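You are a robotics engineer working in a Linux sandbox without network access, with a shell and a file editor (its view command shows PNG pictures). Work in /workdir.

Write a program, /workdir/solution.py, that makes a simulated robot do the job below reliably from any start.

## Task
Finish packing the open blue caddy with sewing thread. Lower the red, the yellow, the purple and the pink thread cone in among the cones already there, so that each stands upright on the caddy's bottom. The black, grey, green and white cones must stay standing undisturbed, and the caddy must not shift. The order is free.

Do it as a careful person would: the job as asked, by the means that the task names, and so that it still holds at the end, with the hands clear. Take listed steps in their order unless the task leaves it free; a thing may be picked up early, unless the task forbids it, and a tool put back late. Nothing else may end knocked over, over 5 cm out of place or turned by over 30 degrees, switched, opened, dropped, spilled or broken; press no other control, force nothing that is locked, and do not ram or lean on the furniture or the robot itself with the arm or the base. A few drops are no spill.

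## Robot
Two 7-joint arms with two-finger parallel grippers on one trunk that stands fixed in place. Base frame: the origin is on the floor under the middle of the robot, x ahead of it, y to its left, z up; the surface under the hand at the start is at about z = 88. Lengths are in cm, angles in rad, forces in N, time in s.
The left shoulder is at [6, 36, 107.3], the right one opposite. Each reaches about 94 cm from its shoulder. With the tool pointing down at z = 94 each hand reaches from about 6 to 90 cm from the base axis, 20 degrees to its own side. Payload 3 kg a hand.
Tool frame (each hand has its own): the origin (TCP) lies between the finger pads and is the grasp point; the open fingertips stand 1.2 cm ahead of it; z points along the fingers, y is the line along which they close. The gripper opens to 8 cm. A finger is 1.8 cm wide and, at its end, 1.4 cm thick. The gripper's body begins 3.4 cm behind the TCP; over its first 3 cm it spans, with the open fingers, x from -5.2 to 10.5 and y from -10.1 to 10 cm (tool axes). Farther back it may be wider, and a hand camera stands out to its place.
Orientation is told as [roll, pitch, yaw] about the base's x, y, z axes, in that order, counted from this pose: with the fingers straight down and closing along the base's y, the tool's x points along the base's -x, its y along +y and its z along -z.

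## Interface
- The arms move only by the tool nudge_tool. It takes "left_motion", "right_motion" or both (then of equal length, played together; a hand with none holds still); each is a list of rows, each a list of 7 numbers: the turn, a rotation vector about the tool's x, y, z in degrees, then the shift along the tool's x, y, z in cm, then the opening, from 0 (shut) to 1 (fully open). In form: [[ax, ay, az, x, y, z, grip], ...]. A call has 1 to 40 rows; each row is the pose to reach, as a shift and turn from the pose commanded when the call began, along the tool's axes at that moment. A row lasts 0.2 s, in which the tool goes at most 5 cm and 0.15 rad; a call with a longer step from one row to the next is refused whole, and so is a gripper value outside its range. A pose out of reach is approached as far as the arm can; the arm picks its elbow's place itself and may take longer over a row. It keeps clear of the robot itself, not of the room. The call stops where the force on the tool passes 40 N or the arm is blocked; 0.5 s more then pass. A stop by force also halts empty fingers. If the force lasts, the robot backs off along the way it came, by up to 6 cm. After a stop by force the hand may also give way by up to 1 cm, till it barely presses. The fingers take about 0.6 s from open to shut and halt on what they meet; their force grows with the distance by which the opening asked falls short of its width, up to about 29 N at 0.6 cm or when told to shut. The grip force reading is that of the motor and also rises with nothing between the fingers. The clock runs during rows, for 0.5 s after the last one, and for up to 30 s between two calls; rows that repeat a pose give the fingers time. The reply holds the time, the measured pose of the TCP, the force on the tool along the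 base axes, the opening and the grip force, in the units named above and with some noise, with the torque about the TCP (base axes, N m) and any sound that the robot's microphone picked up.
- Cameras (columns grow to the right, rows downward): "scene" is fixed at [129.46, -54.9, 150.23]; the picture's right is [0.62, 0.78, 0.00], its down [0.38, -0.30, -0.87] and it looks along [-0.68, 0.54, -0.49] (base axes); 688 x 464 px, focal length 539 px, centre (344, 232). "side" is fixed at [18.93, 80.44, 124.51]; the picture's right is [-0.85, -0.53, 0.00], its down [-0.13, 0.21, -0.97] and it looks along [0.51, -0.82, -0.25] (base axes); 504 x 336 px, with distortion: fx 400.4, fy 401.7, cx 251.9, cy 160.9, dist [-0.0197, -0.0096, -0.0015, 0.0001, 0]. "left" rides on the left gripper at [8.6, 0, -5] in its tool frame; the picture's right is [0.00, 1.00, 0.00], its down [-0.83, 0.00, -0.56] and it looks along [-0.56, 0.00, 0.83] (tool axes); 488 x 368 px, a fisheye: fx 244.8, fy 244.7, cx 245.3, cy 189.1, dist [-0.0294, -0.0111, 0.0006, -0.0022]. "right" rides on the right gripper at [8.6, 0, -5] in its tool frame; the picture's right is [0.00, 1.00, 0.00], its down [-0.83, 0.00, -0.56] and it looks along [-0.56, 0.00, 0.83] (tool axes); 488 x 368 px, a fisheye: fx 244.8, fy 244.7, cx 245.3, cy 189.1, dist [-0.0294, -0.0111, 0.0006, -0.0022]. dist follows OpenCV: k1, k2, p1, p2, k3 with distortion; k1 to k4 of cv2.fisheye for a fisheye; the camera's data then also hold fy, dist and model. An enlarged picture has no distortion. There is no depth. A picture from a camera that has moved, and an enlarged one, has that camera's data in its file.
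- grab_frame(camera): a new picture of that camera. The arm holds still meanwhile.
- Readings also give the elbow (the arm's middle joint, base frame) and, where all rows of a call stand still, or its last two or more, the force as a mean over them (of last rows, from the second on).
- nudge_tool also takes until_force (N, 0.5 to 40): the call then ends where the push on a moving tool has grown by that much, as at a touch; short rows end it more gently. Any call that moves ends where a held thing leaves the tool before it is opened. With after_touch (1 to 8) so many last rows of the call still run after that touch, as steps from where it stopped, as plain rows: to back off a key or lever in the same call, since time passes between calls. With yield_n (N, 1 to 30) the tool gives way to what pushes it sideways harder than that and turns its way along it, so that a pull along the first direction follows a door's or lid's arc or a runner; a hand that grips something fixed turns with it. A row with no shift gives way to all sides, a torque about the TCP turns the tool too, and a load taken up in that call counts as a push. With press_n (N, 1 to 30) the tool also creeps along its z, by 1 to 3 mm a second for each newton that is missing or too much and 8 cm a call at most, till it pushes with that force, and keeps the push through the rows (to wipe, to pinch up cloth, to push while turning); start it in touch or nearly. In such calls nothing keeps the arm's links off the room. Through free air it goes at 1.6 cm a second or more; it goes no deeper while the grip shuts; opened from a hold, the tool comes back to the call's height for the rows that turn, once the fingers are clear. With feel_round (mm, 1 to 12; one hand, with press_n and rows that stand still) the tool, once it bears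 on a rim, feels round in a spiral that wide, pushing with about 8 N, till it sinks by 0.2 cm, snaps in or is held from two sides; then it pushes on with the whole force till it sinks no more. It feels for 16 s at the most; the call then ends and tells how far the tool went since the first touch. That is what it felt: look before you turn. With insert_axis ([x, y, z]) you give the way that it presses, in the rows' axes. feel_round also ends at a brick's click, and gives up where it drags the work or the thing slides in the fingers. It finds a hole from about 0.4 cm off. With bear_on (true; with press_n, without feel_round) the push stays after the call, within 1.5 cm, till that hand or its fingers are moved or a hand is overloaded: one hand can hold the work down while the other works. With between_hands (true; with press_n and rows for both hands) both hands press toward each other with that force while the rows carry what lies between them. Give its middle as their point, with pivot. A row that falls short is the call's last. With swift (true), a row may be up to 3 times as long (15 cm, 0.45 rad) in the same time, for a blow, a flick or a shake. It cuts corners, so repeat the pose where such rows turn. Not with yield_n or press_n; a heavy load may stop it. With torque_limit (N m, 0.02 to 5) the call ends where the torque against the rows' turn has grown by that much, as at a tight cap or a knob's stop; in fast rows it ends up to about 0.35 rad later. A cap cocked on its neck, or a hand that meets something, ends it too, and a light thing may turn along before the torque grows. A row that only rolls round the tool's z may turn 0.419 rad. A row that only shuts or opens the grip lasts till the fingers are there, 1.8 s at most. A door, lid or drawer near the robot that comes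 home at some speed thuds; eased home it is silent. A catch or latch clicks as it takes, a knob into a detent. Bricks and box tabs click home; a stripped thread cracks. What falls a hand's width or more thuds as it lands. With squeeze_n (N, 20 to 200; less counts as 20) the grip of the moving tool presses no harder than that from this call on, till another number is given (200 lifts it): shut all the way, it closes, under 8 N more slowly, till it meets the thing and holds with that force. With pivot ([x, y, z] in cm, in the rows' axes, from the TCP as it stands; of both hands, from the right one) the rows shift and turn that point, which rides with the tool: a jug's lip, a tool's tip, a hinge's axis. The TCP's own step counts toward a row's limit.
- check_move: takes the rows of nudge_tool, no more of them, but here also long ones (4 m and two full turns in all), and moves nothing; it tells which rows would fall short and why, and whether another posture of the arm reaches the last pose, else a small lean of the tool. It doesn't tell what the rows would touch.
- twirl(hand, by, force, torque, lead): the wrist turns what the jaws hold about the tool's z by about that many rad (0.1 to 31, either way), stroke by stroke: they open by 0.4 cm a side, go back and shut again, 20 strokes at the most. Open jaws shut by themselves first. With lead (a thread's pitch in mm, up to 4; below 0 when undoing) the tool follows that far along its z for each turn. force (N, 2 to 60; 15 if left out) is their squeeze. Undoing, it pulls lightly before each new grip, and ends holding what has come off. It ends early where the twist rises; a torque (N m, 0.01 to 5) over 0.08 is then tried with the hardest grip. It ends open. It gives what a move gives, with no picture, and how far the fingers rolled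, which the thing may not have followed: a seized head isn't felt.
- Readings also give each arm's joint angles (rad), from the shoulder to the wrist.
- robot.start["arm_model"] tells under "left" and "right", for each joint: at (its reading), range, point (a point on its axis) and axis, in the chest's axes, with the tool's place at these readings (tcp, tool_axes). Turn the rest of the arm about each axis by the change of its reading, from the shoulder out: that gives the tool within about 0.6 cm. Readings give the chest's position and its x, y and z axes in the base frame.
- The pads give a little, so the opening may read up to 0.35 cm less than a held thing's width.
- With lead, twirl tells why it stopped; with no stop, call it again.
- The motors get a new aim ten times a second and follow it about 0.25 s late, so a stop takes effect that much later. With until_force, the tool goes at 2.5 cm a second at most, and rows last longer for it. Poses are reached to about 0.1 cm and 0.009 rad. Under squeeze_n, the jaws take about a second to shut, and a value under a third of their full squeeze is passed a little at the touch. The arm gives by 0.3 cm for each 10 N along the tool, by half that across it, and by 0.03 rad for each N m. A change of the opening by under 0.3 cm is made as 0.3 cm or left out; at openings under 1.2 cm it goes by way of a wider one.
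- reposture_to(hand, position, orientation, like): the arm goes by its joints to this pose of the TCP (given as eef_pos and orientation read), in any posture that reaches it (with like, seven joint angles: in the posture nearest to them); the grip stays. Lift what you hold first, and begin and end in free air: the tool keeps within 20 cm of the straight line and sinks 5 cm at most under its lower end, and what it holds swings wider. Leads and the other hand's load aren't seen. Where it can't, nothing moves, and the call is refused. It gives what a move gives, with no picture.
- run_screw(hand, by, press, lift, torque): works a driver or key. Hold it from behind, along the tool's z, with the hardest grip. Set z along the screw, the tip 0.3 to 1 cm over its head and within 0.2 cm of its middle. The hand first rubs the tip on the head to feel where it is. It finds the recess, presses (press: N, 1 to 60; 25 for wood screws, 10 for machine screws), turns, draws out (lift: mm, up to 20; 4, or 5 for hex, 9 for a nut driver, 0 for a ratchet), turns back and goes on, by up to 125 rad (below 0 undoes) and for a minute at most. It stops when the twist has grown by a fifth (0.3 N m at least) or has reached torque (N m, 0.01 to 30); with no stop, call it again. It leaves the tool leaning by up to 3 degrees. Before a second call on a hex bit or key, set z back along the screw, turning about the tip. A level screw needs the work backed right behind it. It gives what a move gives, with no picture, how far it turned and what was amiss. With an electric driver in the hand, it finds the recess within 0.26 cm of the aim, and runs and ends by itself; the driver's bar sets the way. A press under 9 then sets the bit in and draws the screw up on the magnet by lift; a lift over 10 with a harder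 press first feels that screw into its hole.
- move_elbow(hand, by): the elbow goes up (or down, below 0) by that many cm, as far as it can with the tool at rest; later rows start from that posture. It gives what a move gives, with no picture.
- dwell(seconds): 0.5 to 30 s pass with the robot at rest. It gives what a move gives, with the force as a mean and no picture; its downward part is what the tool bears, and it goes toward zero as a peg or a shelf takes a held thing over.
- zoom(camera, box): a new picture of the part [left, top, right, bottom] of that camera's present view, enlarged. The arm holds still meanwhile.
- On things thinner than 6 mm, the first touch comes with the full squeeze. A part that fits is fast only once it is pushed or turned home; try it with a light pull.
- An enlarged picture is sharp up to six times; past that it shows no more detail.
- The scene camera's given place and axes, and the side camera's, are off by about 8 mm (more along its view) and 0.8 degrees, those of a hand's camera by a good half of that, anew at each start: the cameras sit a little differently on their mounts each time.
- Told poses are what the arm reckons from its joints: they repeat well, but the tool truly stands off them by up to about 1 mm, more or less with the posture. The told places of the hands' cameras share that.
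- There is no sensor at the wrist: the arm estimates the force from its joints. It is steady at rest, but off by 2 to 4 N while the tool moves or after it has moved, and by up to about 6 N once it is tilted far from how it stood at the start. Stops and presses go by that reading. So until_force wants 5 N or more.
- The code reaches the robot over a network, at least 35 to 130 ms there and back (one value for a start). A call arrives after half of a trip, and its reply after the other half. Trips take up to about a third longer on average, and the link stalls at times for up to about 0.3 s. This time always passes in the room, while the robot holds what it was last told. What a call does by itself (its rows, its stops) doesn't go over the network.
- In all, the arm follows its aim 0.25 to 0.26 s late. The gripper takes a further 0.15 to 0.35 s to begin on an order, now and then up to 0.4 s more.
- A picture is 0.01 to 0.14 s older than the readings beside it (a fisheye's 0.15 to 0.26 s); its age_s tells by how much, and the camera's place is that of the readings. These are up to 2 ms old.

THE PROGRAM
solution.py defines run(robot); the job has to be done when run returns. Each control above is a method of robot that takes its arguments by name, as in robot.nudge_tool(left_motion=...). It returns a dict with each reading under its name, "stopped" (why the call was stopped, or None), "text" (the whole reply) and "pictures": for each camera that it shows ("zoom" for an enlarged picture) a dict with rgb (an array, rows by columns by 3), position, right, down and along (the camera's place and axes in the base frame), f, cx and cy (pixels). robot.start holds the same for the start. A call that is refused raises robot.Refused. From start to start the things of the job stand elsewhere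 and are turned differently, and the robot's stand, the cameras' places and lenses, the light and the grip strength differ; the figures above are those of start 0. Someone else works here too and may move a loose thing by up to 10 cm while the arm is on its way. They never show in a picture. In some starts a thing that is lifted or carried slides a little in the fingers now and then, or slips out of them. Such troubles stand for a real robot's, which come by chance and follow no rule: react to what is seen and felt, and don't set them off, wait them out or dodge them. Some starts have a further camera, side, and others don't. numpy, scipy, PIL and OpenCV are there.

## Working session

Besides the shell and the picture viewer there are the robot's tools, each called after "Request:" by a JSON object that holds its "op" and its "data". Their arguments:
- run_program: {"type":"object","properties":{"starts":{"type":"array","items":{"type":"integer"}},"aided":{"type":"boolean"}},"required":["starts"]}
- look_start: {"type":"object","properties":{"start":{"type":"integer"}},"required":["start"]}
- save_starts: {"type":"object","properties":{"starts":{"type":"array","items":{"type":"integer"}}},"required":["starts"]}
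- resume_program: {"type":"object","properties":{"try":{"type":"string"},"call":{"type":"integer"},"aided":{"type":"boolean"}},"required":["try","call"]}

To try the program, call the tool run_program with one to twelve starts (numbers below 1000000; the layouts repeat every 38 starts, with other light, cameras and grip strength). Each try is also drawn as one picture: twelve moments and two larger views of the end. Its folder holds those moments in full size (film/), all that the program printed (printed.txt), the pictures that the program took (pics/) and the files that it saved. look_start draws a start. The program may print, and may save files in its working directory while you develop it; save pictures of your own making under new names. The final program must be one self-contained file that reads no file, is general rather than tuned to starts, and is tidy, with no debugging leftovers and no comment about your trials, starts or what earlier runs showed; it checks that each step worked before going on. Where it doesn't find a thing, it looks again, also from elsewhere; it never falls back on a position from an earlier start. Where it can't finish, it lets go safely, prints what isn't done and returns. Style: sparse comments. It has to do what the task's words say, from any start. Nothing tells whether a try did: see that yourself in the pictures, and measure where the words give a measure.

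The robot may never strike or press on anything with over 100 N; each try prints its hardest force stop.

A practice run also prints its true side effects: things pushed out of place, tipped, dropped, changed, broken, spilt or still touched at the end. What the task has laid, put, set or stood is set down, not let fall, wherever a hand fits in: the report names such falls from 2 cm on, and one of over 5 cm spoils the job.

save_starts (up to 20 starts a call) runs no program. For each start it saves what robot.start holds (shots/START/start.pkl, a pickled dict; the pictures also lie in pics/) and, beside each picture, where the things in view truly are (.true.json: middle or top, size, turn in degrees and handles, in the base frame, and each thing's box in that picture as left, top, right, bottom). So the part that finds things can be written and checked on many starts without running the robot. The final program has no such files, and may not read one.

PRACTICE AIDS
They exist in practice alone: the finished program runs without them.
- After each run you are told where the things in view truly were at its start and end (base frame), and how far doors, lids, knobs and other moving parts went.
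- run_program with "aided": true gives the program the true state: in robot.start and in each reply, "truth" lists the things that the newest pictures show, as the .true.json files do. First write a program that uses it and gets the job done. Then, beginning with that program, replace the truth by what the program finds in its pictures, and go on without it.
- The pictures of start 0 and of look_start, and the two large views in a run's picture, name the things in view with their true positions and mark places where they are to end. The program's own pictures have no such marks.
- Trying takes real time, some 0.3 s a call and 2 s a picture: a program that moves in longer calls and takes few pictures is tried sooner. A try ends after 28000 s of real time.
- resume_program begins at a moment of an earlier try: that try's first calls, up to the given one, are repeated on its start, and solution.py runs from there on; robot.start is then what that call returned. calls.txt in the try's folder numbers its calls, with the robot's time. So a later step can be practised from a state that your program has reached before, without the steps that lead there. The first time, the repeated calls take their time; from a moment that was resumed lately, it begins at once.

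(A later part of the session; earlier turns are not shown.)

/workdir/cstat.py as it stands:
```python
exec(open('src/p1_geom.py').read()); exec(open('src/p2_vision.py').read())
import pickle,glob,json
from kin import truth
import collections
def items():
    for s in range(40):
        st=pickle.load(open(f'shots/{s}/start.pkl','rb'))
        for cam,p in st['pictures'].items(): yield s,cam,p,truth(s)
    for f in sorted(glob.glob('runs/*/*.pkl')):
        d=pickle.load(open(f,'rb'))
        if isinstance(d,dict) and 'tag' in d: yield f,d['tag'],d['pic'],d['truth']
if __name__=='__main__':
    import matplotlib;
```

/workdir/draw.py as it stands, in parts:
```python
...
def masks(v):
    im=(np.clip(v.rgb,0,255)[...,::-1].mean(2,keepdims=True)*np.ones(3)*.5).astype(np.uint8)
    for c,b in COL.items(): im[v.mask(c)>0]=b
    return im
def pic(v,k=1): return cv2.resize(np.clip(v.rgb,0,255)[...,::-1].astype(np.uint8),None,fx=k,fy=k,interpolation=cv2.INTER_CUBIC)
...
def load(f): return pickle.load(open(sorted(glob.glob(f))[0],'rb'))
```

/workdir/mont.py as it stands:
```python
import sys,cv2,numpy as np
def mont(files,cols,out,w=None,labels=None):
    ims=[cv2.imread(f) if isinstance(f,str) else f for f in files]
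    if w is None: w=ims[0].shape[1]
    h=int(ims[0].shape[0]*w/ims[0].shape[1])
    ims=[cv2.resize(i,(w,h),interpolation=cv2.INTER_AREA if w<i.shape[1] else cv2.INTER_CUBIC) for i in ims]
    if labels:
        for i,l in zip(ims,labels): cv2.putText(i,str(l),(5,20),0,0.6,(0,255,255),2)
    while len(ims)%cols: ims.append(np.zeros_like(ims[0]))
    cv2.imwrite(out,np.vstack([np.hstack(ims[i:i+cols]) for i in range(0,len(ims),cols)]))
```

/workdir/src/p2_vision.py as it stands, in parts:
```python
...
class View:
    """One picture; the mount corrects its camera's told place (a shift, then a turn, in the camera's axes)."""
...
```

Request:
{"op": "run_program", "data": {"starts": [41,42,43,45,46,47,48,50], "aided": true}}

```text
start 41: the program ran to its end; ended at 149 s after 54 calls; force stops 0; side effects: none; picture: runs/010_start41/film.png
truly, at the start (base frame, cm): thread cone middle [64.4, -3.9, 93.7], turned -91.0 degrees; room caddy top [80.0, -8.4, 88.3], turned -90.0 degrees; thread cone middle [86.8, 20.1, 93.7], turned 6.0 degrees; thread cone middle [82.8, -30.7, 93.7], turned 25.0 degrees; thread cone middle [93.0, -32.1, 93.7], turned 65.0 degrees; thread cone middle [86.5, 2.1, 94.1], turned -180.0 degrees; thread cone middle [86.5, -18.9, 94.1], turned -180.0 degrees; thread cone middle [73.5, 2.1, 94.1], turned 180.0 degrees; thread cone middle [73.5, -18.9, 94.1], turned 180.0 degrees; laundry list pad middle [73.0, -48.0, 88.4], turned -86.0 degrees; room caddy middle [80.0, -8.4, 93.0], turned -90.0 degrees; film sleeve middle [80.0, 45.0, 88.0], its own corners [[90.0, 58.0, 88.0], [70.0, 58.0, 88.0], [70.0, 32.0, 88.0], [90.0, 32.0, 88.0]], 100% lying open
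truly, at the end (base frame, cm): thread cone middle [64.4, -3.9, 93.7], turned -91.0 degrees; room caddy top [80.0, -8.4, 88.3], turned -90.0 degrees; thread cone middle [86.8, 20.1, 93.7], turned 6.0 degrees; thread cone middle [82.8, -30.7, 93.7], turned 25.0 degrees; thread cone middle [86.2, -8.4, 94.1], turned 35.0 degrees; thread cone middle [86.5, 2.1, 94.1], turned 180.0 degrees; thread cone middle [86.5, -18.9, 94.1], turned 180.0 degrees; thread cone middle [73.5, 2.1, 94.1], turned 180.0 degrees; thread cone middle [73.5, -18.9, 94.1], turned 180.0 degrees; laundry list pad middle [73.0, -48.0, 88.4], turned -86.0 degrees
truly, parts that move: ticket printer print key slides from 0 (shut) to 3 (open) mm: -0 at the start, -0 to -0 on the way, -0 at the end; ticket printer power switch turns from 0 (shut) to 24 (open) degrees: -0 at the start, -0 to -0 on the way, -0 at the end; ticket printer lid turns from 0 (shut) to 95 (open) degrees: -0 at the start, -0 to -0 on the way, -0 at the end; tickets drawer slides from 0 (shut) to 390 (open) mm: 0 at the start, 0 to 0 on the way, 0 at the end

start 42: the program ran to its end; ended at 299 s after 139 calls; force stops 0; side effects: none; picture: runs/010_start42/film.png
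truly, at the start (base frame, cm): thread cone middle [54.9, 11.1, 93.7], turned -153.0 degrees; room caddy top [81.0, -2.0, 88.3], turned -90.0 degrees; thread cone middle [86.2, 26.6, 93.7], turned 83.0 degrees; thread cone middle [59.1, -28.0, 93.7], turned 132.0 degrees; thread cone middle [71.6, -36.2, 93.7], turned 87.0 degrees; thread cone middle [87.5, 8.5, 94.1], turned 180.0 degrees; thread cone middle [87.5, -12.5, 94.1], turned 180.0 degrees; thread cone middle [74.5, 8.5, 94.1], turned 180.0 degrees; thread cone middle [74.5, -12.5, 94.1], turned 180.0 degrees; laundry list pad middle [68.0, -48.0, 88.4], turned -86.0 degrees; room caddy middle [81.0, -2.0, 93.0], turned -90.0 degrees; ink pad middle [74.0, -66.0, 88.6], turned -90.0 degrees; film sleeve middle [75.0, 45.0, 88.0], its own corners [[85.0, 58.0, 88.0], [65.0, 58.0, 88.0], [65.0, 32.0, 88.0], [85.0, 32.0, 88.0]], 100% lying open; bag sealer timer dial middle [96.8, 30.0, 91.2], turned to -80.0 degrees (shut -80.0, open 80.0); washed stamp middle [85.0, -66.0, 91.5], turned -90.0 degrees
truly, at the end (base frame, cm): thread cone middle [81.0, 3.7, 94.1], turned -129.0 degrees; room caddy top [81.0, -2.0, 88.3], turned -90.0 degrees; thread cone middle [75.2, -1.9, 94.1], turned 61.0 degrees; thread cone middle [86.8, -2.1, 94.1], turned 156.0 degrees; thread cone middle [80.9, -7.8, 94.1], turned 98.0 degrees; thread cone middle [87.5, 8.5, 94.1], turned 180.0 degrees; thread cone middle [87.5, -12.5, 94.1], turned 180.0 degrees; thread cone middle [74.5, 8.5, 94.1], turned 180.0 degrees; thread cone middle [74.5, -12.5, 94.1], turned 180.0 degrees; laundry list pad middle [68.0, -48.0, 88.4], turned -86.0 degrees; film sleeve middle [75.0, 45.0, 88.0], its own corners [[85.0, 58.0, 88.0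], [65.0, 58.0, 88.0], [65.0, 32.0, 88.0], [85.0, 32.0, 88.0]], 100% lying open
truly, parts that move: bag sealer timer dial turns from -80 (shut) to 80 (open) degrees: -80 at the start, -80 to -80 on the way, -80 at the end; tickets drawer slides from 0 (shut) to 390 (open) mm: 0 at the start, 0 to 0 on the way, 0 at the end; ticket printer power switch turns from 0 (shut) to 24 (open) degrees: -0 at the start, -0 to -0 on the way, -0 at the end; ticket printer print key slides from 0 (shut) to 3 (open) mm: -0 at the start, -0 to -0 on the way, -0 at the end; bag sealer arm turns from 0 (shut) to 18 (open) degrees: -0 at the start, -0 to -0 on the way, -0 at the end

start 43: the program ran to its end; ended at 361 s after 165 calls; force stops 0; side effects: none; picture: runs/010_start43/film.png
truly, at the start (base frame, cm): thread cone middle [58.4, 39.2, 93.7], turned 50.0 degrees; room caddy top [84.9, -2.0, 88.3], turned -90.0 degrees; thread cone middle [91.2, 30.6, 93.7], turned -43.0 degrees; thread cone middle [60.8, -24.6, 93.7], turned 137.0 degrees; thread cone middle [83.4, -48.7, 93.7], turned 85.0 degrees; thread cone middle [91.4, 8.5, 94.1], turned 180.0 degrees; thread cone middle [91.4, -12.5, 94.1], turned 180.0 degrees; thread cone middle [78.4, 8.5, 94.1], turned 180.0 degrees; thread cone middle [78.4, -12.5, 94.1], turned 180.0 degrees; film sleeve middle [75.0, 45.0, 88.0], its own corners [[85.0, 58.0, 88.0], [65.0, 58.0, 88.0], [65.0, 32.0, 88.0], [85.0, 32.0, 88.0]], 100% lying open; laundry list pad middle [68.0, -48.0, 88.4], turned -86.0 degrees; bag sealer timer dial middle [96.8, 30.0, 91.2], turned to -80.0 degrees (shut -80.0, open 80.0); room caddy middle [84.9, -2.0, 93.0], turned -90.0 degrees; bag sealer arm middle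 [102.0, 40.7, 103.9], turned to -0.0 degrees (shut 0.0, open 18.0)
truly, at the end (base frame, cm): thread cone middle [85.0, 3.7, 94.1], turned 55.0 degrees; room caddy top [84.9, -2.0, 88.3], turned -90.0 degrees; thread cone middle [79.5, -2.8, 94.1], turned -67.0 degrees; thread cone middle [90.3, -2.4, 94.1], turned 130.0 degrees; thread cone middle [84.9, -8.0, 94.1], turned 104.0 degrees; thread cone middle [91.4, 8.5, 94.1], turned 180.0 degrees; thread cone middle [91.4, -12.5, 94.1], turned 180.0 degrees; thread cone middle [78.4, 8.5, 94.1], turned 180.0 degrees; thread cone middle [78.4, -12.5, 94.1], turned 180.0 degrees; laundry list pad middle [68.0, -48.0, 88.4], turned -86.0 degrees; film sleeve middle [75.0, 45.0, 88.0], its own corners [[85.0, 58.0, 88.0], [65.0, 58.0, 88.0], [65.0, 32.0, 88.0], [85.0, 32.0, 88.0]], 100% lying open
truly, parts that move: bag sealer timer dial turns from -80 (shut) to 80 (open) degrees: -80 at the start, -80 to -80 on the way, -80 at the end; bag sealer arm turns from 0 (shut) to 18 (open) degrees: -0 at the start, -0 to -0 on the way, -0 at the end; tickets drawer slides from 0 (shut) to 390 (open) mm: 0 at the start, 0 to 0 on the way, 0 at the end; ticket printer power switch turns from 0 (shut) to 24 (open) degrees: -0 at the start, -0 to -0 on the way, -0 at the end; ticket printer lid turns from 0 (shut) to 95 (open) degrees: -0 at the start, -0 to -0 on the way, -0 at the end; ticket printer print key slides from 0 (shut) to 3 (open) mm: -0 at the start, -0 to -0 on the way, -0 at the end

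start 45: the program ran to its end; ended at 314 s after 147 calls; force stops 0; side effects: none; picture: runs/010_start45/film.png
truly, at the start (base frame, cm): thread cone middle [91.3, 38.7, 93.7], turned 132.0 degrees; room caddy top [83.9, 3.0, 88.3], turned -90.0 degrees; thread cone middle [84.3, 23.3, 93.7], turned 165.0 degrees; thread cone middle [74.5, -17.7, 93.7], turned 76.0 degrees; thread cone middle [88.1, -21.4, 93.7], turned -96.0 degrees; thread cone middle [90.4, 13.5, 94.1], turned 180.0 degrees; thread cone middle [90.4, -7.5, 94.1], turned 180.0 degrees; thread cone middle [77.4, 13.5, 94.1], turned 180.0 degrees; thread cone middle [77.4, -7.5, 94.1], turned 180.0 degrees; laundry list pad middle [68.0, -43.0, 88.4], turned -86.0 degrees; room caddy middle [83.9, 3.0, 93.0], turned -90.0 degrees
truly, at the end (base frame, cm): thread cone middle [89.7, 3.2, 94.1], turned 104.0 degrees; room caddy top [83.9, 3.0, 88.3], turned -90.0 degrees; thread cone middle [83.9, 8.6, 94.1], turned -155.0 degrees; thread cone middle [77.8, 2.8, 94.1], turned 60.0 degrees; thread cone middle [83.9, -2.6, 94.1], turned -113.0 degrees; thread cone middle [90.4, 13.5, 94.1], turned 180.0 degrees; thread cone middle [90.4, -7.5, 94.1], turned 180.0 degrees; thread cone middle [77.4, 13.5, 94.1], turned 180.0 degrees; thread cone middle [77.4, -7.5, 94.1], turned 180.0 degrees; laundry list pad middle [68.0, -43.0, 88.4], turned -86.0 degrees; film sleeve middle [75.0, 50.0, 88.0], its own corners [[85.0, 63.0, 88.0], [65.0, 63.0, 88.0], [65.0, 37.0, 88.0], [85.0, 37.0, 88.0]], 100% lying open
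truly, parts that move: bag sealer timer dial turns from -80 (shut) to 80 (open) degrees: -80 at the start, -80 to -80 on the way, -80 at the end; bag sealer arm turns from 0 (shut) to 18 (open) degrees: -0 at the start, -0 to -0 on the way, -0 at the end; tickets drawer slides from 0 (shut) to 390 (open) mm: 0 at the start, 0 to 0 on the way, 0 at the end; ticket printer print key slides from 0 (shut) to 3 (open) mm: -0 at the start, -0 to -0 on the way, -0 at the end; ticket printer power switch turns from 0 (shut) to 24 (open) degrees: -0 at the start, -0 to -0 on the way, -0 at the end

start 46: the program ran to its end; ended at 289 s after 137 calls; force stops 0; side effects: none; picture: runs/010_start46/film.png
truly, at the start (base frame, cm): thread cone middle [54.2, 31.4, 93.7], turned -122.0 degrees; room caddy top [75.0, -13.1, 88.3], turned -90.0 degrees; thread cone middle [61.4, 16.9, 93.7], turned 8.0 degrees; thread cone middle [53.6, -17.8, 93.7], turned -11.0 degrees; thread cone middle [88.8, -49.8, 93.7], turned -67.0 degrees; thread cone middle [81.5, -2.6, 94.1], turned 180.0 degrees; thread cone middle [81.5, -23.6, 94.1], turned 180.0 degrees; thread cone middle [68.5, -2.6, 94.1], turned 180.0 degrees; thread cone middle [68.5, -23.6, 94.1], turned 180.0 degrees; film sleeve middle [75.0, 40.0, 88.0], its own corners [[85.0, 53.0, 88.0], [65.0, 53.0, 88.0], [65.0, 27.0, 88.0], [85.0, 27.0, 88.0]], 100% lying open; room caddy middle [75.0, -13.1, 93.0], turned -90.0 degrees; laundry list pad middle [68.0, -53.0, 88.4], turned -86.0 degrees; bag sealer timer dial middle [96.8, 25.0, 91.2], turned to -80.0 degrees (shut -80.0, open 80.0); bag sealer arm middle [102.0, 35.7, 103.9], turned to -0.0 degrees (shut 0.0, open 18.0)
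truly, at the end (base frame, cm): thread cone middle [75.1, -7.4, 94.1], turned -118.0 degrees; room caddy top [75.0, -13.1, 88.3], turned -90.0 degrees; thread cone middle [69.2, -13.0, 94.1], turned 4.0 degrees; thread cone middle [80.8, -13.3, 94.1], turned -59.0 degrees; thread cone middle [75.0, -19.0, 94.1], turned -54.0 degrees; thread cone middle [81.5, -2.6, 94.1], turned 180.0 degrees; thread cone middle [81.5, -23.6, 94.1], turned 180.0 degrees; thread cone middle [68.5, -2.6, 94.1], turned 180.0 degrees; thread cone middle [68.5, -23.6, 94.1], turned 180.0 degrees; laundry list pad middle [68.0, -53.0, 88.4], turned -86.0 degrees; film sleeve middle [75.0, 40.0, 88.0], its own corners [[85.0, 53.0, 88.0], [65.0, 53.0, 88.0], [65.0, 27.0, 88.0], [85.0, 27.0, 88.0]], 100% lying open
truly, parts that move: bag sealer timer dial turns from -80 (shut) to 80 (open) degrees: -80 at the start, -80 to -80 on the way, -80 at the end; bag sealer arm turns from 0 (shut) to 18 (open) degrees: -0 at the start, -0 to -0 on the way, -0 at the end; tickets drawer slides from 0 (shut) to 390 (open) mm: 0 at the start, 0 to 0 on the way, 0 at the end; ticket printer power switch turns from 0 (shut) to 24 (open) degrees: -0 at the start, -0 to -0 on the way, -0 at the end; ticket printer lid turns from 0 (shut) to 95 (open) degrees: -0 at the start, -0 to -0 on the way, -0 at the end; ticket printer print key slides from 0 (shut) to 3 (open) mm: -0 at the start, -0 to -0 on the way, -0 at the end

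start 47: the program ran to its end; ended at 386 s after 191 calls; force stops 0; side effects: none; picture: runs/010_start47/film.png
truly, at the start (base frame, cm): thread cone middle [65.1, 26.9, 93.7], turned 33.0 degrees; room caddy top [72.7, 3.0, 88.3], turned -90.0 degrees; thread cone middle [80.3, 30.5, 93.7], turned 5.0 degrees; thread cone middle [66.8, -18.6, 93.7], turned 147.0 degrees; thread cone middle [85.1, -18.9, 93.7], turned -144.0 degrees; thread cone middle [79.2, 13.5, 94.1], turned 180.0 degrees; thread cone middle [79.2, -7.5, 94.1], turned 180.0 degrees; thread cone middle [66.2, 13.5, 94.1], turned 180.0 degrees; thread cone middle [66.2, -7.5, 94.1], turned 180.0 degrees; room caddy middle [72.7, 3.0, 93.0], turned -90.0 degrees; laundry list pad middle [73.0, -43.0, 88.4], turned -86.0 degrees
truly, at the end (base frame, cm): thread cone middle [78.6, 2.9, 94.1], turned 5.0 degrees; room caddy top [72.7, 3.0, 88.3], turned -90.0 degrees; thread cone middle [72.7, 8.5, 94.1], turned -13.0 degrees; thread cone middle [72.6, -2.7, 94.1], turned 147.0 degrees; thread cone middle [66.8, 3.0, 94.1], turned -153.0 degrees; thread cone middle [79.2, 13.5, 94.1], turned 180.0 degrees; thread cone middle [79.2, -7.5, 94.1], turned 180.0 degrees; thread cone middle [66.2, 13.5, 94.1], turned 180.0 degrees; thread cone middle [66.2, -7.5, 94.1], turned 180.0 degrees; laundry list pad middle [73.0, -43.0, 88.4], turned -86.0 degrees
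truly, parts that move: bag sealer timer dial turns from -80 (shut) to 80 (open) degrees: -80 at the start, -80 to -80 on the way, -80 at the end; tickets drawer slides from 0 (shut) to 390 (open) mm: 0 at the start, 0 to 0 on the way, 0 at the end; ticket printer power switch turns from 0 (shut) to 24 (open) degrees: -0 at the start, -0 to -0 on the way, -0 at the end; bag sealer arm turns from 0 (shut) to 18 (open) degrees: -0 at the start, -0 to -0 on the way, -0 at the end

start 48: the program ran to its end; ended at 326 s after 147 calls; force stops 0; side effects: none; picture: runs/010_start48/film.png
truly, at the start (base frame, cm): thread cone middle [53.9, 28.5, 93.7], turned -71.0 degrees; room caddy top [84.8, -2.0, 88.3], turned -90.0 degrees; thread cone middle [91.0, 37.4, 93.7], turned -158.0 degrees; thread cone middle [82.9, -46.3, 93.7], turned 53.0 degrees; thread cone middle [82.2, -32.8, 93.7], turned 58.0 degrees; thread cone middle [91.3, 8.5, 94.1], turned 180.0 degrees; thread cone middle [91.3, -12.5, 94.1], turned 180.0 degrees; thread cone middle [78.3, 8.5, 94.1], turned 180.0 degrees; thread cone middle [78.3, -12.5, 94.1], turned 180.0 degrees; room caddy middle [84.8, -2.0, 93.0], turned -90.0 degrees; film sleeve middle [75.0, 45.0, 88.0], its own corners [[85.0, 58.0, 88.0], [65.0, 58.0, 88.0], [65.0, 32.0, 88.0], [85.0, 32.0, 88.0]], 100% lying open; laundry list pad middle [68.0, -48.0, 88.4], turned -86.0 degrees
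truly, at the end (base frame, cm): thread cone middle [84.8, 3.7, 94.1], turned -54.0 degrees; room caddy top [84.8, -2.0, 88.3], turned -90.0 degrees; thread cone middle [78.9, -2.1, 94.1], turned 174.0 degrees; thread cone middle [90.1, -2.4, 94.1], turned 63.0 degrees; thread cone middle [84.6, -8.1, 94.1], turned 65.0 degrees; thread cone middle [91.3, 8.5, 94.1], turned 180.0 degrees; thread cone middle [91.3, -12.5, 94.1], turned 180.0 degrees; thread cone middle [78.3, 8.5, 94.1], turned 180.0 degrees; thread cone middle [78.3, -12.5, 94.1], turned 180.0 degrees; laundry list pad middle [68.0, -48.0, 88.4], turned -86.0 degrees; film sleeve middle [75.0, 45.0, 88.0], its own corners [[85.0, 58.0, 88.0], [65.0, 58.0, 88.0], [65.0, 32.0, 88.0], [85.0, 32.0, 88.0]], 100% lying open
truly, parts that move: bag sealer timer dial turns from -80 (shut) to 80 (open) degrees: -80 at the start, -80 to -80 on the way, -80 at the end; bag sealer arm turns from 0 (shut) to 18 (open) degrees: -0 at the start, -0 to -0 on the way, -0 at the end; ticket printer power switch turns from 0 (shut) to 24 (open) degrees: -0 at the start, -0 to -0 on the way, -0 at the end; ticket printer print key slides from 0 (shut) to 3 (open) mm: -0 at the start, -0 to -0 on the way, -0 at the end; ticket printer lid turns from 0 (shut) to 95 (open) degrees: -0 at the start, -0 to -0 on the way, -0 at the end; tickets drawer slides from 0 (shut) to 390 (open) mm: 0 at the start, 0 to 0 on the way, 0 at the end

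start 50: the program ran to its end; ended at 296 s after 133 calls; force stops 0; side effects: none; picture: runs/010_start50/film.png
truly, at the start (base frame, cm): thread cone middle [55.6, 15.8, 93.7], turned 175.0 degrees; thread cone middle [90.4, 25.4, 93.7], turned -168.0 degrees; thread cone middle [59.9, -21.1, 93.7], turned 30.0 degrees; thread cone middle [79.7, -26.9, 93.7], turned 1.0 degrees; thread cone middle [85.8, 3.5, 94.1], turned 180.0 degrees; thread cone middle [85.8, -17.5, 94.1], turned 180.0 degrees; thread cone middle [72.8, 3.5, 94.1], turned 180.0 degrees; thread cone middle [72.8, -17.5, 94.1], turned 180.0 degrees; film sleeve middle [75.0, 40.0, 88.0], its own corners [[85.0, 53.0, 88.0], [65.0, 53.0, 88.0], [65.0, 27.0, 88.0], [85.0, 27.0, 88.0]], 100% lying open; room caddy middle [79.3, -7.0, 93.0], turned -90.0 degrees; laundry list pad middle [68.0, -53.0, 88.4], turned -86.0 degrees
truly, at the end (base frame, cm): thread cone middle [79.5, -1.7, 94.1], turned -169.0 degrees; room caddy top [79.3, -7.0, 88.3], turned -90.0 degrees; thread cone middle [73.4, -7.1, 94.1], turned 167.0 degrees; thread cone middle [85.1, -7.2, 94.1], turned 55.0 degrees; thread cone middle [79.1, -12.7, 94.1], turned 26.0 degrees; thread cone middle [85.8, 3.5, 94.1], turned 180.0 degrees; thread cone middle [85.8, -17.5, 94.1], turned 180.0 degrees; thread cone middle [72.8, 3.5, 94.1], turned 180.0 degrees; thread cone middle [72.8, -17.5, 94.1], turned 180.0 degrees; laundry list pad middle [68.0, -53.0, 88.4], turned -86.0 degrees; film sleeve middle [75.0, 40.0, 88.0], its own corners [[85.0, 53.0, 88.0], [65.0, 53.0, 88.0], [65.0, 27.0, 88.0], [85.0, 27.0, 88.0]], 100% lying open
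truly, parts that move: bag sealer timer dial turns from -80 (shut) to 80 (open) degrees: -80 at the start, -80 to -80 on the way, -80 at the end; tickets drawer slides from 0 (shut) to 390 (open) mm: 0 at the start, 0 to 0 on the way, 0 at the end; bag sealer arm turns from 0 (shut) to 18 (open) degrees: -0 at the start, -0 to -0 on the way, -0 at the end
```

```bash
cd /workdir && cat runs/010_start41/log.txt | cut -c1-260 | tail -50; for s in 42 43 45 46 47 48 50; do echo == $s; grep -E "looking for|Stopped|Not packed|All four|PLAN|left the" runs/010_start$s/log.txt | cut -c1-220; done
```

```text
   SURVEY {'left': array([-0.14,  0.16, -1.  ,  0.04,  0.03,  0.3 ]), 'right': array([-0.22, -0.03, -0.54, -0.03,  0.03, -0.37])} [80.05 -8.52 88.4 ] 0.14630814774426049 [array([ 86.58, -18.91,  88.4 ]), array([ 73.53, -19.09,  88.4 ]), array([73.48,  1.91, 88
PLAN right pink [ 93.03 -31.98  88.  ] [85.89 -8.57 88.4 ] score0.32 lean25 depth2.4 (23, 8.0, -1, 6.6)
  59.8 l tcp[ 52.    42.01 124.03] err0.03 y-18 l12 op8.0 f[1.5, -1.8, -1.4]  
  63.6 r tcp[ 90.48 -32.04 112.48] err0.06 y23 l25 op8.0 f[0.6, 0.4, -2.0] rel[  2.52  -0.06 -18.78] cone[93.0, -32.1, 93.7] tilt0 
   CHECK every row is in reach
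  68.6 r tcp[ 92.74 -31.97 102.34] err0.05 y23 l25 op8.0 f[0.1, -1.0, 0.9] rel[ 0.26 -0.13 -8.64] cone[93.0, -32.1, 93.7] tilt0 
   look 10 grasp_transfer
   fit grasp pink [ 92.9  -32.17  88.  ] moved0.23 m0.81
  70.3 r tcp[ 92.89 -32.18 100.67] err0.06 y23 l25 op8.0 f[0.3, -0.9, -0.5] rel[ 0.11  0.08 -6.97] cone[93.0, -32.1, 93.7] tilt0 
   look 11 grasp_transfer
   fit grasp pink [ 92.91 -32.17  88.  ] moved0.01 m0.87
  71.9 r tcp[ 92.9  -32.22  98.86] err0.05 y23 l25 op8.0 f[0.8, -0.1, 0.4] rel[ 0.1   0.12 -5.16] cone[93.0, -32.1, 93.7] tilt0 
   look 12 grasp_transfer
   fit grasp pink [ 92.95 -32.14  88.  ] moved0.05 m0.88
  73.6 r tcp[ 92.95 -32.13  97.11] err0.01 y23 l25 op8.0 f[-0.9, -0.2, -0.9] rel[ 0.05  0.03 -3.41] cone[93.0, -32.1, 93.7] tilt0 
   look 13 grasp_transfer
   fit grasp pink [ 92.89 -32.13  88.  ] moved0.06 m1.00
  75.1 r tcp[ 92.95 -32.13  97.11] err0.06 y23 l25 op8.0 f[-1.0, -0.2, -1.0] rel[ 0.05  0.03 -3.41] cone[93.0, -32.1, 93.7] tilt0 
  76.8 r tcp[ 92.9  -32.1   97.13] err0.04 y23 l25 op4.85 f[-0.2, -0.2, 0.0] rel[ 0.3   0.2  -3.33] cone[93.2, -31.9, 93.8] tilt1 
  80.0 r tcp[ 90.74 -32.25 111.46] err0.05 y23 l25 op4.85 f[-0.5, -1.0, -4.6] rel[ 0.26  0.25 -3.36] cone[91.0, -32.0, 108.1] tilt1 
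   look 14 hang_g
   fit hang pink [ 90.89 -31.97 102.38] moved0.32 m0.98
   HANG [ 0.03  0.04 -9.08] 1.0
  81.5 r tcp[ 90.75 -32.24 111.5 ] err0.01 y23 l25 op4.85 f[0.7, -1.5, -3.2] rel[ 0.25  0.24 -3.4 ] cone[91.0, -32.0, 108.1] tilt1 
  84.7 r tcp[ 85.88  -8.53 111.57] err0.08 y-1 l25 op4.85 f[0.6, 0.5, -2.7] rel[ 0.32  0.13 -3.37] cone[86.2, -8.4, 108.2] tilt1 
   look 15 hang_g
   fit hang pink [ 86.13  -8.43 102.51] moved0.27 m0.99
   HANG [ 0.    0.   -9.06] 0.9
  86.2 r tcp[ 85.87  -8.55 111.53] err0.04 y-1 l25 op4.85 f[0.6, 0.5, -2.9] rel[ 0.33  0.05 -3.33] cone[86.2, -8.5, 108.2] tilt1 
  91.9 r tcp[85.9  -8.53 99.44] err0.05 y-1 l25 op4.85 f[0.3, 1.0, -2.6] rel[ 0.3   0.13 -3.34] cone[86.2, -8.4, 96.1] tilt1 
  94.7 r tcp[85.92 -8.56 97.53] err1.07 y-1 l25 op4.85 f[0.4, -0.1, -1.8] rel[ 0.28  0.06 -3.33] cone[86.2, -8.5, 94.2] tilt1 stopped in row 11 (right hand): the force on the tool changed by as much as was asked; the
  95.9 r tcp[85.91 -8.56 97.52] err0.01 y-1 l25 op6.66 f[-0.3, -0.3, -1.9] rel[ 0.29  0.16 -3.42] cone[86.2, -8.4, 94.1] tilt0 
  99.1 r tcp[ 85.86  -8.66 111.51] err0.12 y-1 l25 op6.66 f[-0.4, 0.1, -0.1] rel[  0.34   0.26 -17.41] cone[86.2, -8.4, 94.1] tilt0 
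  100.2 r tcp[ 85.85  -8.63 111.51] err0.07 y-1 l25 op8.0 f[-1.4, -0.2, -0.4] rel[  0.35   0.23 -17.41] cone[86.2, -8.4, 94.1] tilt0 
  104.2 r tcp[ 75.91 -10.44 113.38] err0.11 y92 l-3 op8.0 f[0.6, 0.4, -2.6] rel[ -2.41  -8.46 -19.28] cone[73.5, -18.9, 94.1] tilt0 
  108.2 r tcp[ 75.11  -9.01 115.34] err0.04 y185 l-30 op8.0 f[-0.3, -1.0, 0.0] rel[ -1.61  -9.89 -21.24] cone[73.5, -18.9, 94.1] tilt0 
   look 16 look_at_inspect
   fit inspect blue [79.96 -8.43 88.  ] moved0.13 m0.96
   fit inspect pink [85.89 -8.42 88.4 ] moved0.15 m0.00
   INSPECT [] {}
pink: the cone is not seen to stand in the caddy; looking for it again
  110.1 r tcp[ 80.9   -8.99 115.36] err0.10 y184 l-30 op8.0 f[-0.1, -0.2, -1.6] rel[  5.3    0.59 -21.26] cone[86.2, -8.4, 94.1] tilt0 
   look 17 look_at_views
  114.1 r tcp[ 66.51 -25.48 119.66] err0.05 y101 l-9 op8.0 f[-1.4, 0.1, -0.3]  
  117.8 r tcp[ 52.01 -41.99 123.93] err0.07 y18 l12 op8.0 f[1.2, -0.4, -2.8]  
   look 18 look_around_views
PLAN right pink [89.59 -5.64 88.4 ] [86.8  -9.72 88.4 ] score-5.00 leanNone depthNone None
Stopped: no grasp fits
  149.3 r tcp[ 52.01 -41.98 124.01] err0.02 y18 l12 op8.0 f[-0.2, -0.6, -4.4]  
Not packed: red, yellow, purple, pink
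== 42
PLAN right purple [ 59.01 -27.94  88.  ] [86.71 -2.13 88.4 ] score0.33 lean25 depth2.4 (9, 8.0, 33, 6.6)
PLAN left red [54.79 11.19 88.  ] [80.93  3.66 88.4 ] score0.84 lean10 depth2.4 (-27, 8.0, -3, 6.6)
PLAN right pink [ 71.53 -36.02  88.  ] [80.88 -7.7  88.4 ] score0.77 lean10 depth2.4 (0, 8.0, 11, 6.6)
pink: the cone is not seen to stand in the caddy; looking for it again
PLAN left yellow [86.12 26.75 88.  ] [75.13 -1.95 88.4 ] score0.74 lean5 depth2.4 (-7, 8.0, -29, 6.6)
All four cones stand in the caddy.
== 43
PLAN right purple [ 60.75 -24.75  88.  ] [89.91 -2.34 88.4 ] score0.43 lean40 depth2.4 (12, 8.0, 2, 6.6)
purple: the cone is not where it was; looking for it again
PLAN right purple [ 68.47 -22.32  88.  ] [89.91 -2.34 88.4 ] score0.43 lean40 depth2.4 (12, 8.0, 2, 6.6)
PLAN left red [58.26 39.15 88.  ] [84.87  3.66 88.4 ] score0.50 lean-20 depth2.4 (-177, 8.0, -172, 6.6)
PLAN right pink [ 83.47 -48.43  88.  ] [84.76 -8.01 88.4 ] score0.49 lean15 depth2.4 (-9, 8.0, 10, 6.6)
pink: the cone is not seen to stand in the caddy; looking for it again
PLAN left yellow [91.15 30.6  88.  ] [79.45 -2.78 88.4 ] score0.63 lean25 depth2.4 (-4, 8.0, -28, 6.6)
All four cones stand in the caddy.
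== 45
PLAN left red [91.13 38.6  88.  ] [89.22  3.01 88.4 ] score0.40 lean40 depth2.4 (2, 8.0, -2, 6.6)
red: the cone is not where it was; looking for it again
PLAN left red [91.23 44.17 88.  ] [89.22  3.01 88.4 ] score0.40 lean40 depth2.4 (5, 8.0, -2, 6.6)
PLAN right pink [ 87.82 -21.36  88.  ] [83.69 -2.76 88.4 ] score0.55 lean-20 depth2.4 (190, 8.0, 173, 6.6)
pink: the cone is not seen to stand in the caddy; looking for it again
PLAN left yellow [84.1  23.23 88.  ] [83.73  8.54 88.4 ] score0.46 lean10 depth2.4 (-49, 8.0, -9, 6.6)
PLAN right purple [ 74.43 -17.78  88.  ] [77.9   2.89 88.4 ] score0.58 lean10 depth2.4 (45, 8.0, 28, 6.6)
All four cones stand in the caddy.
== 46
PLAN left red [54.06 31.14 88.  ] [74.89 -7.43 88.4 ] score0.82 lean10 depth2.4 (-6, 8.0, -2, 6.6)
PLAN left yellow [61.14 16.82 88.  ] [ 69.13 -13.03  88.4 ] score0.77 lean5 depth2.4 (-19, 8.0, -23, 6.6)
PLAN right purple [ 53.41 -17.96  88.  ] [ 80.77 -13.24  88.4 ] score0.91 lean0 depth2.4 (21, 8.0, -28, 6.6)
PLAN right pink [ 88.65 -49.46  88.  ] [ 74.86 -18.9   88.4 ] score0.49 lean15 depth2.4 (-9, 8.0, 4, 6.6)
pink: the cone is not seen to stand in the caddy; looking for it again
Not packed: pink
== 47
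PLAN left red [64.98 26.9  88.  ] [78.44  2.95 88.4 ] score0.81 lean10 depth2.4 (-9, 8.0, -35, 6.6)
red: the cone is not seen to stand in the caddy; looking for it again
PLAN right purple [ 66.68 -18.5   88.  ] [72.61 -2.63 88.4 ] score0.91 lean0 depth2.4 (46, 8.0, 12, 6.6)
purple: the cone is not where it was; looking for it again
PLAN right purple [ 59.46 -24.11  88.  ] [72.61 -2.63 88.4 ] score0.97 lean0 depth2.4 (13, 8.0, 12, 6.6)
  156.1 r tcp[ 59.7  -24.05 103.44] err8.06 y13 l-0 op2.53 f[-0.8, -0.3, 0.2] rel[ 0.   -0.15 -9.74] cone[59.7, -24.2, 93.7] tilt0 stopped in row 6 (right hand): the held thing left the tool; the commanded pose is now th
purple: the cone slipped out; looking for it again
PLAN right purple [ 59.44 -24.05  88.  ] [72.61 -2.63 88.4 ] score0.97 lean0 depth2.4 (13, 8.0, 12, 6.6)
PLAN right pink [ 84.85 -18.73  88.  ] [66.74  3.08 88.4 ] score0.69 lean5 depth2.4 (-18, 8.0, -27, 6.6)
pink: the cone is not seen to stand in the caddy; looking for it again
PLAN left yellow [80.21 30.63 88.  ] [72.62  8.58 88.4 ] score0.83 lean0 depth2.4 (-4, 8.0, -22, 6.6)
  311.9 l tcp[ 80.25  30.43 104.48] err7.02 y-4 l0 op0.0 f[-2.1, 0.5, -0.2] rel[ -0.15  -0.03 -10.78] cone[80.1, 30.4, 93.7] tilt0 stopped in row 7 (left hand): the held thing left the tool; the commanded pose is now the
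yellow: the cone slipped out; looking for it again
PLAN left yellow [79.89 30.58 88.  ] [72.62  8.58 88.4 ] score0.83 lean0 depth2.4 (-4, 8.0, -22, 6.6)
All four cones stand in the caddy.
== 48
PLAN right pink [ 82.19 -32.75  88.  ] [89.94 -2.4  88.4 ] score0.43 lean40 depth2.4 (2, 8.0, 2, 6.6)
pink: the cone is not where it was; looking for it again
PLAN right purple [ 82.9  -46.36  88.  ] [89.94 -2.4  88.4 ] score0.43 lean40 depth2.4 (-8, 8.0, 2, 6.6)
PLAN left red [54.   28.38 88.  ] [84.87  3.7  88.4 ] score0.47 lean-20 depth2.4 (-189, 8.0, -172, 6.6)
PLAN right pink [ 86.73 -30.46  88.  ] [84.7  -8.04 88.4 ] score0.49 lean15 depth2.4 (4, 8.0, 10, 6.6)
pink: the cone is not seen to stand in the caddy; looking for it again
PLAN left yellow [91.08 37.39 88.  ] [79.06 -2.07 88.4 ] score0.58 lean20 depth2.4 (1, 8.0, -28, 5.7)
All four cones stand in the caddy.
== 50
PLAN right purple [ 59.87 -21.04  88.  ] [85.15 -7.05 88.4 ] score0.57 lean15 depth2.4 (16, 8.0, 40, 5.7)
PLAN left red [55.62 15.89 88.  ] [79.39 -1.33 88.4 ] score0.78 lean10 depth2.4 (-22, 8.0, -7, 6.6)
PLAN left yellow [90.46 25.56 88.  ] [73.45 -7.03 88.4 ] score0.50 lean20 depth2.4 (-7, 8.0, -33, 5.7)
PLAN right pink [ 79.38 -27.06  88.  ] [ 79.25 -12.71  88.4 ] score0.73 lean0 depth2.4 (67, 8.0, 93, 6.6)
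All four cones stand in the caddy.
```

```bash
cd /workdir && cat draw.py; for s in 41 42 43 45 46 47 48 50; do echo == $s; grep -E "fit inspect|INSPECT|look .*inspect" runs/010_start$s/log.txt | cut -c1-120 | awk '{printf "%s | ", $0} END {print ""}' | sed 's/   fit inspect//g; s/\[[^]]*\] moved/ d/g' | cut -c1-900; done
```

```text
from cstat import *
from mont import mont
np.set_printoptions(precision=2,suppress=True,linewidth=200)
def turn(a): return Rotation.from_euler('z',a,degrees=True).as_matrix()
COL=dict(red=(0,0,255),yellow=(0,255,255),purple=(255,0,160),pink=(200,160,255),blue=(255,120,0))
def masks(v):
    im=(np.clip(v.rgb,0,255)[...,::-1].mean(2,keepdims=True)*np.ones(3)*.5).astype(np.uint8)
    for c,b in COL.items(): im[v.mask(c)>0]=b
    return im
def pic(v,k=1): return cv2.resize(np.clip(v.rgb,0,255)[...,::-1].astype(np.uint8),None,fx=k,fy=k,interpolation=cv2.INTER_CUBIC)
def over(im,v,shape,col,s,k=1):
    _,px,_=v.outline(s.origin+shape.hull@s.axes.T)
    cv2.polylines(im,[np.round(((px+.5)*k-.5)*16).astype(np.int32)],True,(0,255,0),1,cv2.LINE_AA,4)
    for p in v.edges(shape,col,s.origin,s.axes,3).pixels: cv2.circle(im,tuple(np.round((p+.5)*k-.5).astype(int).tolist()),1,(255,255,0),-1)
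    return im
def load(f): return pickle.load(open(sorted(glob.glob(f))[0],'rb'))
== 41
   look 16 look_at_inspect |  blue  d0.13 m0.96 |  pink  d0.15 m0.00 |    INSPECT [] {} | 
== 42
   look 16 look_at_inspect |  blue  d0.16 m0.97 |  purple  d0.07 m0.75 |    INSPECT ['purple'] {'purple': array([86.79, -2.05])} |    look 23 look_at_inspect |  blue  d0.02 m0.94 |  red  d0.12 m0.99 |  purple  d0.08 m1.00 |    INSPECT ['red', 'purple'] {'red': array([80.97,  3.78]), 'purple': array([86.73, -2.04])} |    look 30 look_at_inspect |  blue  d0.10 m0.97 |  red  d0.09 m0.98 |  purple  d0.11 m1.00 |  pink  d1.54 m0.30 |    INSPECT ['red', 'purple'] {'red': array([80.94,  3.82]), 'purple': array([86.74, -2.05])} |    look 32 look_at_inspect |  blue  d0.11 m0.97 |  red  d0.12 m0.95 |  purple  d0.12 m1.00 |  pink  d2.00 m0.30 |    INSPECT ['red', 'purple'] {'red': array([80.95,  3.81]), 'purple': array([86.74, -2.06])} |    look 39 look_at_inspect |  blue  d0.03 m0.87 |  red  d0.03 m1.00 |  yellow  d0.15 m1.00 |  purple  d0.05 m1.00 |  pink  d0.26 m0.83 |    INSPECT ['red', 'yellow
== 43
   look 18 look_at_inspect |  blue  d0.04 m0.95 |  purple  d0.49 m0.83 |    INSPECT ['purple'] {'purple': array([90.42, -2.41])} |    look 25 look_at_inspect |  blue  d0.08 m0.94 |  red  d0.08 m0.93 |  purple  d0.11 m0.98 |    INSPECT ['red', 'purple'] {'red': array([84.91,  3.81]), 'purple': array([90.35, -2.39])} |    look 32 look_at_inspect |  blue  d0.04 m0.95 |  red  d0.03 m0.96 |  purple  d0.03 m1.00 |  pink  d2.19 m0.01 |    INSPECT ['red', 'purple'] {'red': array([84.94,  3.78]), 'purple': array([90.33, -2.43])} |    look 40 look_at_inspect |  blue  d0.03 m0.95 |  red  d0.04 m0.97 |  purple  d0.03 m1.00 |  pink  d1.48 m0.01 |    INSPECT ['red', 'purple'] {'red': array([84.94,  3.8 ]), 'purple':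 array([90.31, -2.43])} |    look 47 look_at_inspect |  blue  d0.07 m0.94 |  red  d0.10 m0.97 |  yellow  d0.16 m0.99 |  purple  d0.05 m1.00 |  pink  d0.93 m0.57 |    INSPECT ['red', 'yellow
== 45
   look 18 look_at_inspect |  blue  d0.03 m0.95 |  red  d0.40 m1.00 |    INSPECT ['red'] {'red': array([89.64,  3.06])} |    look 25 look_at_inspect |  blue  d0.07 m0.97 |  red  d0.05 m0.97 |  pink  d1.08 m0.37 |    INSPECT ['red'] {'red': array([89.65,  3.02])} |    look 27 look_at_inspect |  blue  d0.08 m0.97 |  red  d0.09 m1.00 |  pink  d0.04 m0.51 |    INSPECT ['red', 'pink'] {'red': array([89.65,  3.02]), 'pink': array([83.67, -2.87])} |    look 34 look_at_inspect |  blue  d0.05 m0.73 |  red  d0.08 m1.00 |  yellow  d0.09 m1.00 |  pink  d0.03 m0.70 |    INSPECT ['red', 'yellow', 'pink'] {'red': array([89.63,  3.07]), 'yellow': array([83.71,  8.6 ]), 'pink': array( d0.08 m0.97 |  red  d0.06 m1.00 |  yellow  d0.05 m0.98 |  purple  d0.39 m0.98 |  pink  d0.07 m0.79 |    INSPECT ['red', 'yellow', 'purple', 'pink'] {'red': array([89.62,  3.05]), 'yellow': array([83.7 ,  8.57]), 'purple': |
== 46
   look 16 look_at_inspect |  blue  d0.03 m0.95 |  red  d0.16 m0.93 |    INSPECT ['red'] {'red': array([75.08, -7.39])} |    look 23 look_at_inspect |  blue  d0.02 m0.96 |  red  d0.01 m0.99 |  yellow  d0.09 m0.88 |    INSPECT ['red', 'yellow'] {'red': array([75.06, -7.4 ]), 'yellow': array([ 69.05, -13.1 ])} |    look 30 look_at_inspect |  blue  d0.08 m0.97 |  red  d0.11 m0.99 |  yellow  d0.09 m0.93 |  purple  d0.10 m1.00 |    INSPECT ['red', 'yellow', 'purple'] {'red': array([75.04, -7.4 ]), 'yellow': array([ 69.06, -13.06]), 'purple': array |    look 37 look_at_inspect |  blue  d0.10 m0.97 |  red  d0.10 m0.99 |  yellow  d0.09 m0.97 |  purple  d0.10 m1.00 |  pink  d0.16 m0.41 |    INSPECT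 ['red', 'yellow', 'purple'] {'red': array([75.05, -7.4 ]), 'yellow': array([ 69.06, -13.08]), 'purple': array |    look 39 look_at_inspect |  blue  d0.08 m0.97 |  red  d0.08 m1.00 |  yellow  d0.08 m0.9
== 47
   look 16 look_at_inspect |  blue  d0.01 m0.95 |  red  d0.18 m0.50 |    INSPECT [] {} |    look 18 look_at_inspect |  blue  d0.03 m0.95 |  red  d0.08 m0.52 |    INSPECT ['red'] {'red': array([78.63,  3.02])} |    look 32 look_at_inspect |  blue  d0.04 m0.96 |  red  d0.12 m0.59 |  purple  d0.23 m0.72 |    INSPECT ['red', 'purple'] {'red': array([78.57,  2.97]), 'purple': array([72.46, -2.74])} |    look 39 look_at_inspect |  blue  d0.07 m0.96 |  red  d0.07 m0.66 |  purple  d0.12 m0.99 |  pink  d0.24 m0.48 |    INSPECT ['red', 'purple'] {'red': array([78.57,  2.98]), 'purple': array([72.44, -2.69])} |    look 41 look_at_inspect |  blue  d0.02 m0.96 |  red  d0.01 m0.68 |  purple  d0.01 m0.99 |  pink  d0.03 m0.46 |    INSPECT ['red', 'purple'] {'red': array([78.6 ,  2.97]), 'purple': array([72.45, -2.7 ])} |    look 53 look_at_inspect |  blue  d0.02 m0.95 |  red  d0.05 m1.00 |  yellow  d0.0
== 48
   look 18 look_at_inspect |  blue  d0.07 m0.97 |  purple  d0.25 m0.51 |    INSPECT ['purple'] {'purple': array([90.2 , -2.43])} |    look 25 look_at_inspect |  blue  d0.01 m0.95 |  red  d0.08 m0.99 |  purple  d0.07 m0.95 |    INSPECT ['red', 'purple'] {'red': array([84.86,  3.77]), 'purple': array([90.2 , -2.38])} |    look 32 look_at_inspect |  blue  d0.06 m0.97 |  red  d0.11 m1.00 |  purple  d0.13 m1.00 |  pink  d2.28 m0.14 |    INSPECT ['red', 'purple'] {'red': array([84.87,  3.7 ]), 'purple': array([90.14, -2.43])} |    look 34 look_at_inspect |  blue  d0.07 m0.97 |  red  d0.10 m0.99 |  purple  d0.04 m1.00 |  pink  d1.34 m0.20 |    INSPECT ['red', 'purple'] {'red': array([84.86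,  3.71]), 'purple': array([90.15, -2.43])} |    look 41 look_at_inspect |  blue  d0.03 m0.80 |  red  d0.02 m0.98 |  yellow  d0.20 m1.00 |  purple  d0.01 m1.00 |  pink  d0.14 m0.67 |    INSPECT ['red', 'yellow
== 50
   look 16 look_at_inspect |  blue  d0.09 m0.94 |  purple  d0.20 m0.90 |    INSPECT ['purple'] {'purple': array([85.19, -7.16])} |    look 23 look_at_inspect |  blue  d0.10 m0.97 |  red  d0.17 m0.96 |  purple  d0.17 m0.99 |    INSPECT ['red', 'purple'] {'red': array([79.49, -1.58]), 'purple': array([85.14, -7.11])} |    look 30 look_at_inspect |  blue  d0.09 m0.97 |  red  d0.10 m1.00 |  yellow  d0.14 m0.97 |  purple  d0.10 m1.00 |    INSPECT ['red', 'yellow', 'purple'] {'red': array([79.48, -1.58]), 'yellow': array([73.37, -7.02]), 'purple': array( d0.09 m0.78 |  red  d0.10 m1.00 |  yellow  d0.13 m1.00 |  purple  d0.13 m1.00 |  pink  d0.20 m0.91 |    INSPECT ['red', 'yellow', 'purple', 'pink'] {'red': array([79.46, -1.6 ]), 'yellow': array([73.33, -7.06]), 'purple': | 
```

```bash
cd /workdir && cat mont.py | head -20; cat > t1.py <<'E'
from draw import *
ims=[]
for f in ['runs/010_start41/016*','runs/010_start43/032*','runs/010_start46/037*','runs/010_start47/016*']:
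    d=load(f); v=View(d['pic'],d['mount']); ims+= [pic(v),masks(v)]
rows=[np.hstack(ims[i:i+4]) for i in (0,4)]
cv2.imwrite('v/a.png',np.vstack(rows))
E
python3 t1.py
```

```text
import sys,cv2,numpy as np
def mont(files,cols,out,w=None,labels=None):
    ims=[cv2.imread(f) if isinstance(f,str) else f for f in files]
    if w is None: w=ims[0].shape[1]
    h=int(ims[0].shape[0]*w/ims[0].shape[1])
    ims=[cv2.resize(i,(w,h),interpolation=cv2.INTER_AREA if w<i.shape[1] else cv2.INTER_CUBIC) for i in ims]
    if labels:
        for i,l in zip(ims,labels): cv2.putText(i,str(l),(5,20),0,0.6,(0,255,255),2)
    while len(ims)%cols: ims.append(np.zeros_like(ims[0]))
    cv2.imwrite(out,np.vstack([np.hstack(ims[i:i+cols]) for i in range(0,len(ims),cols)]))
```

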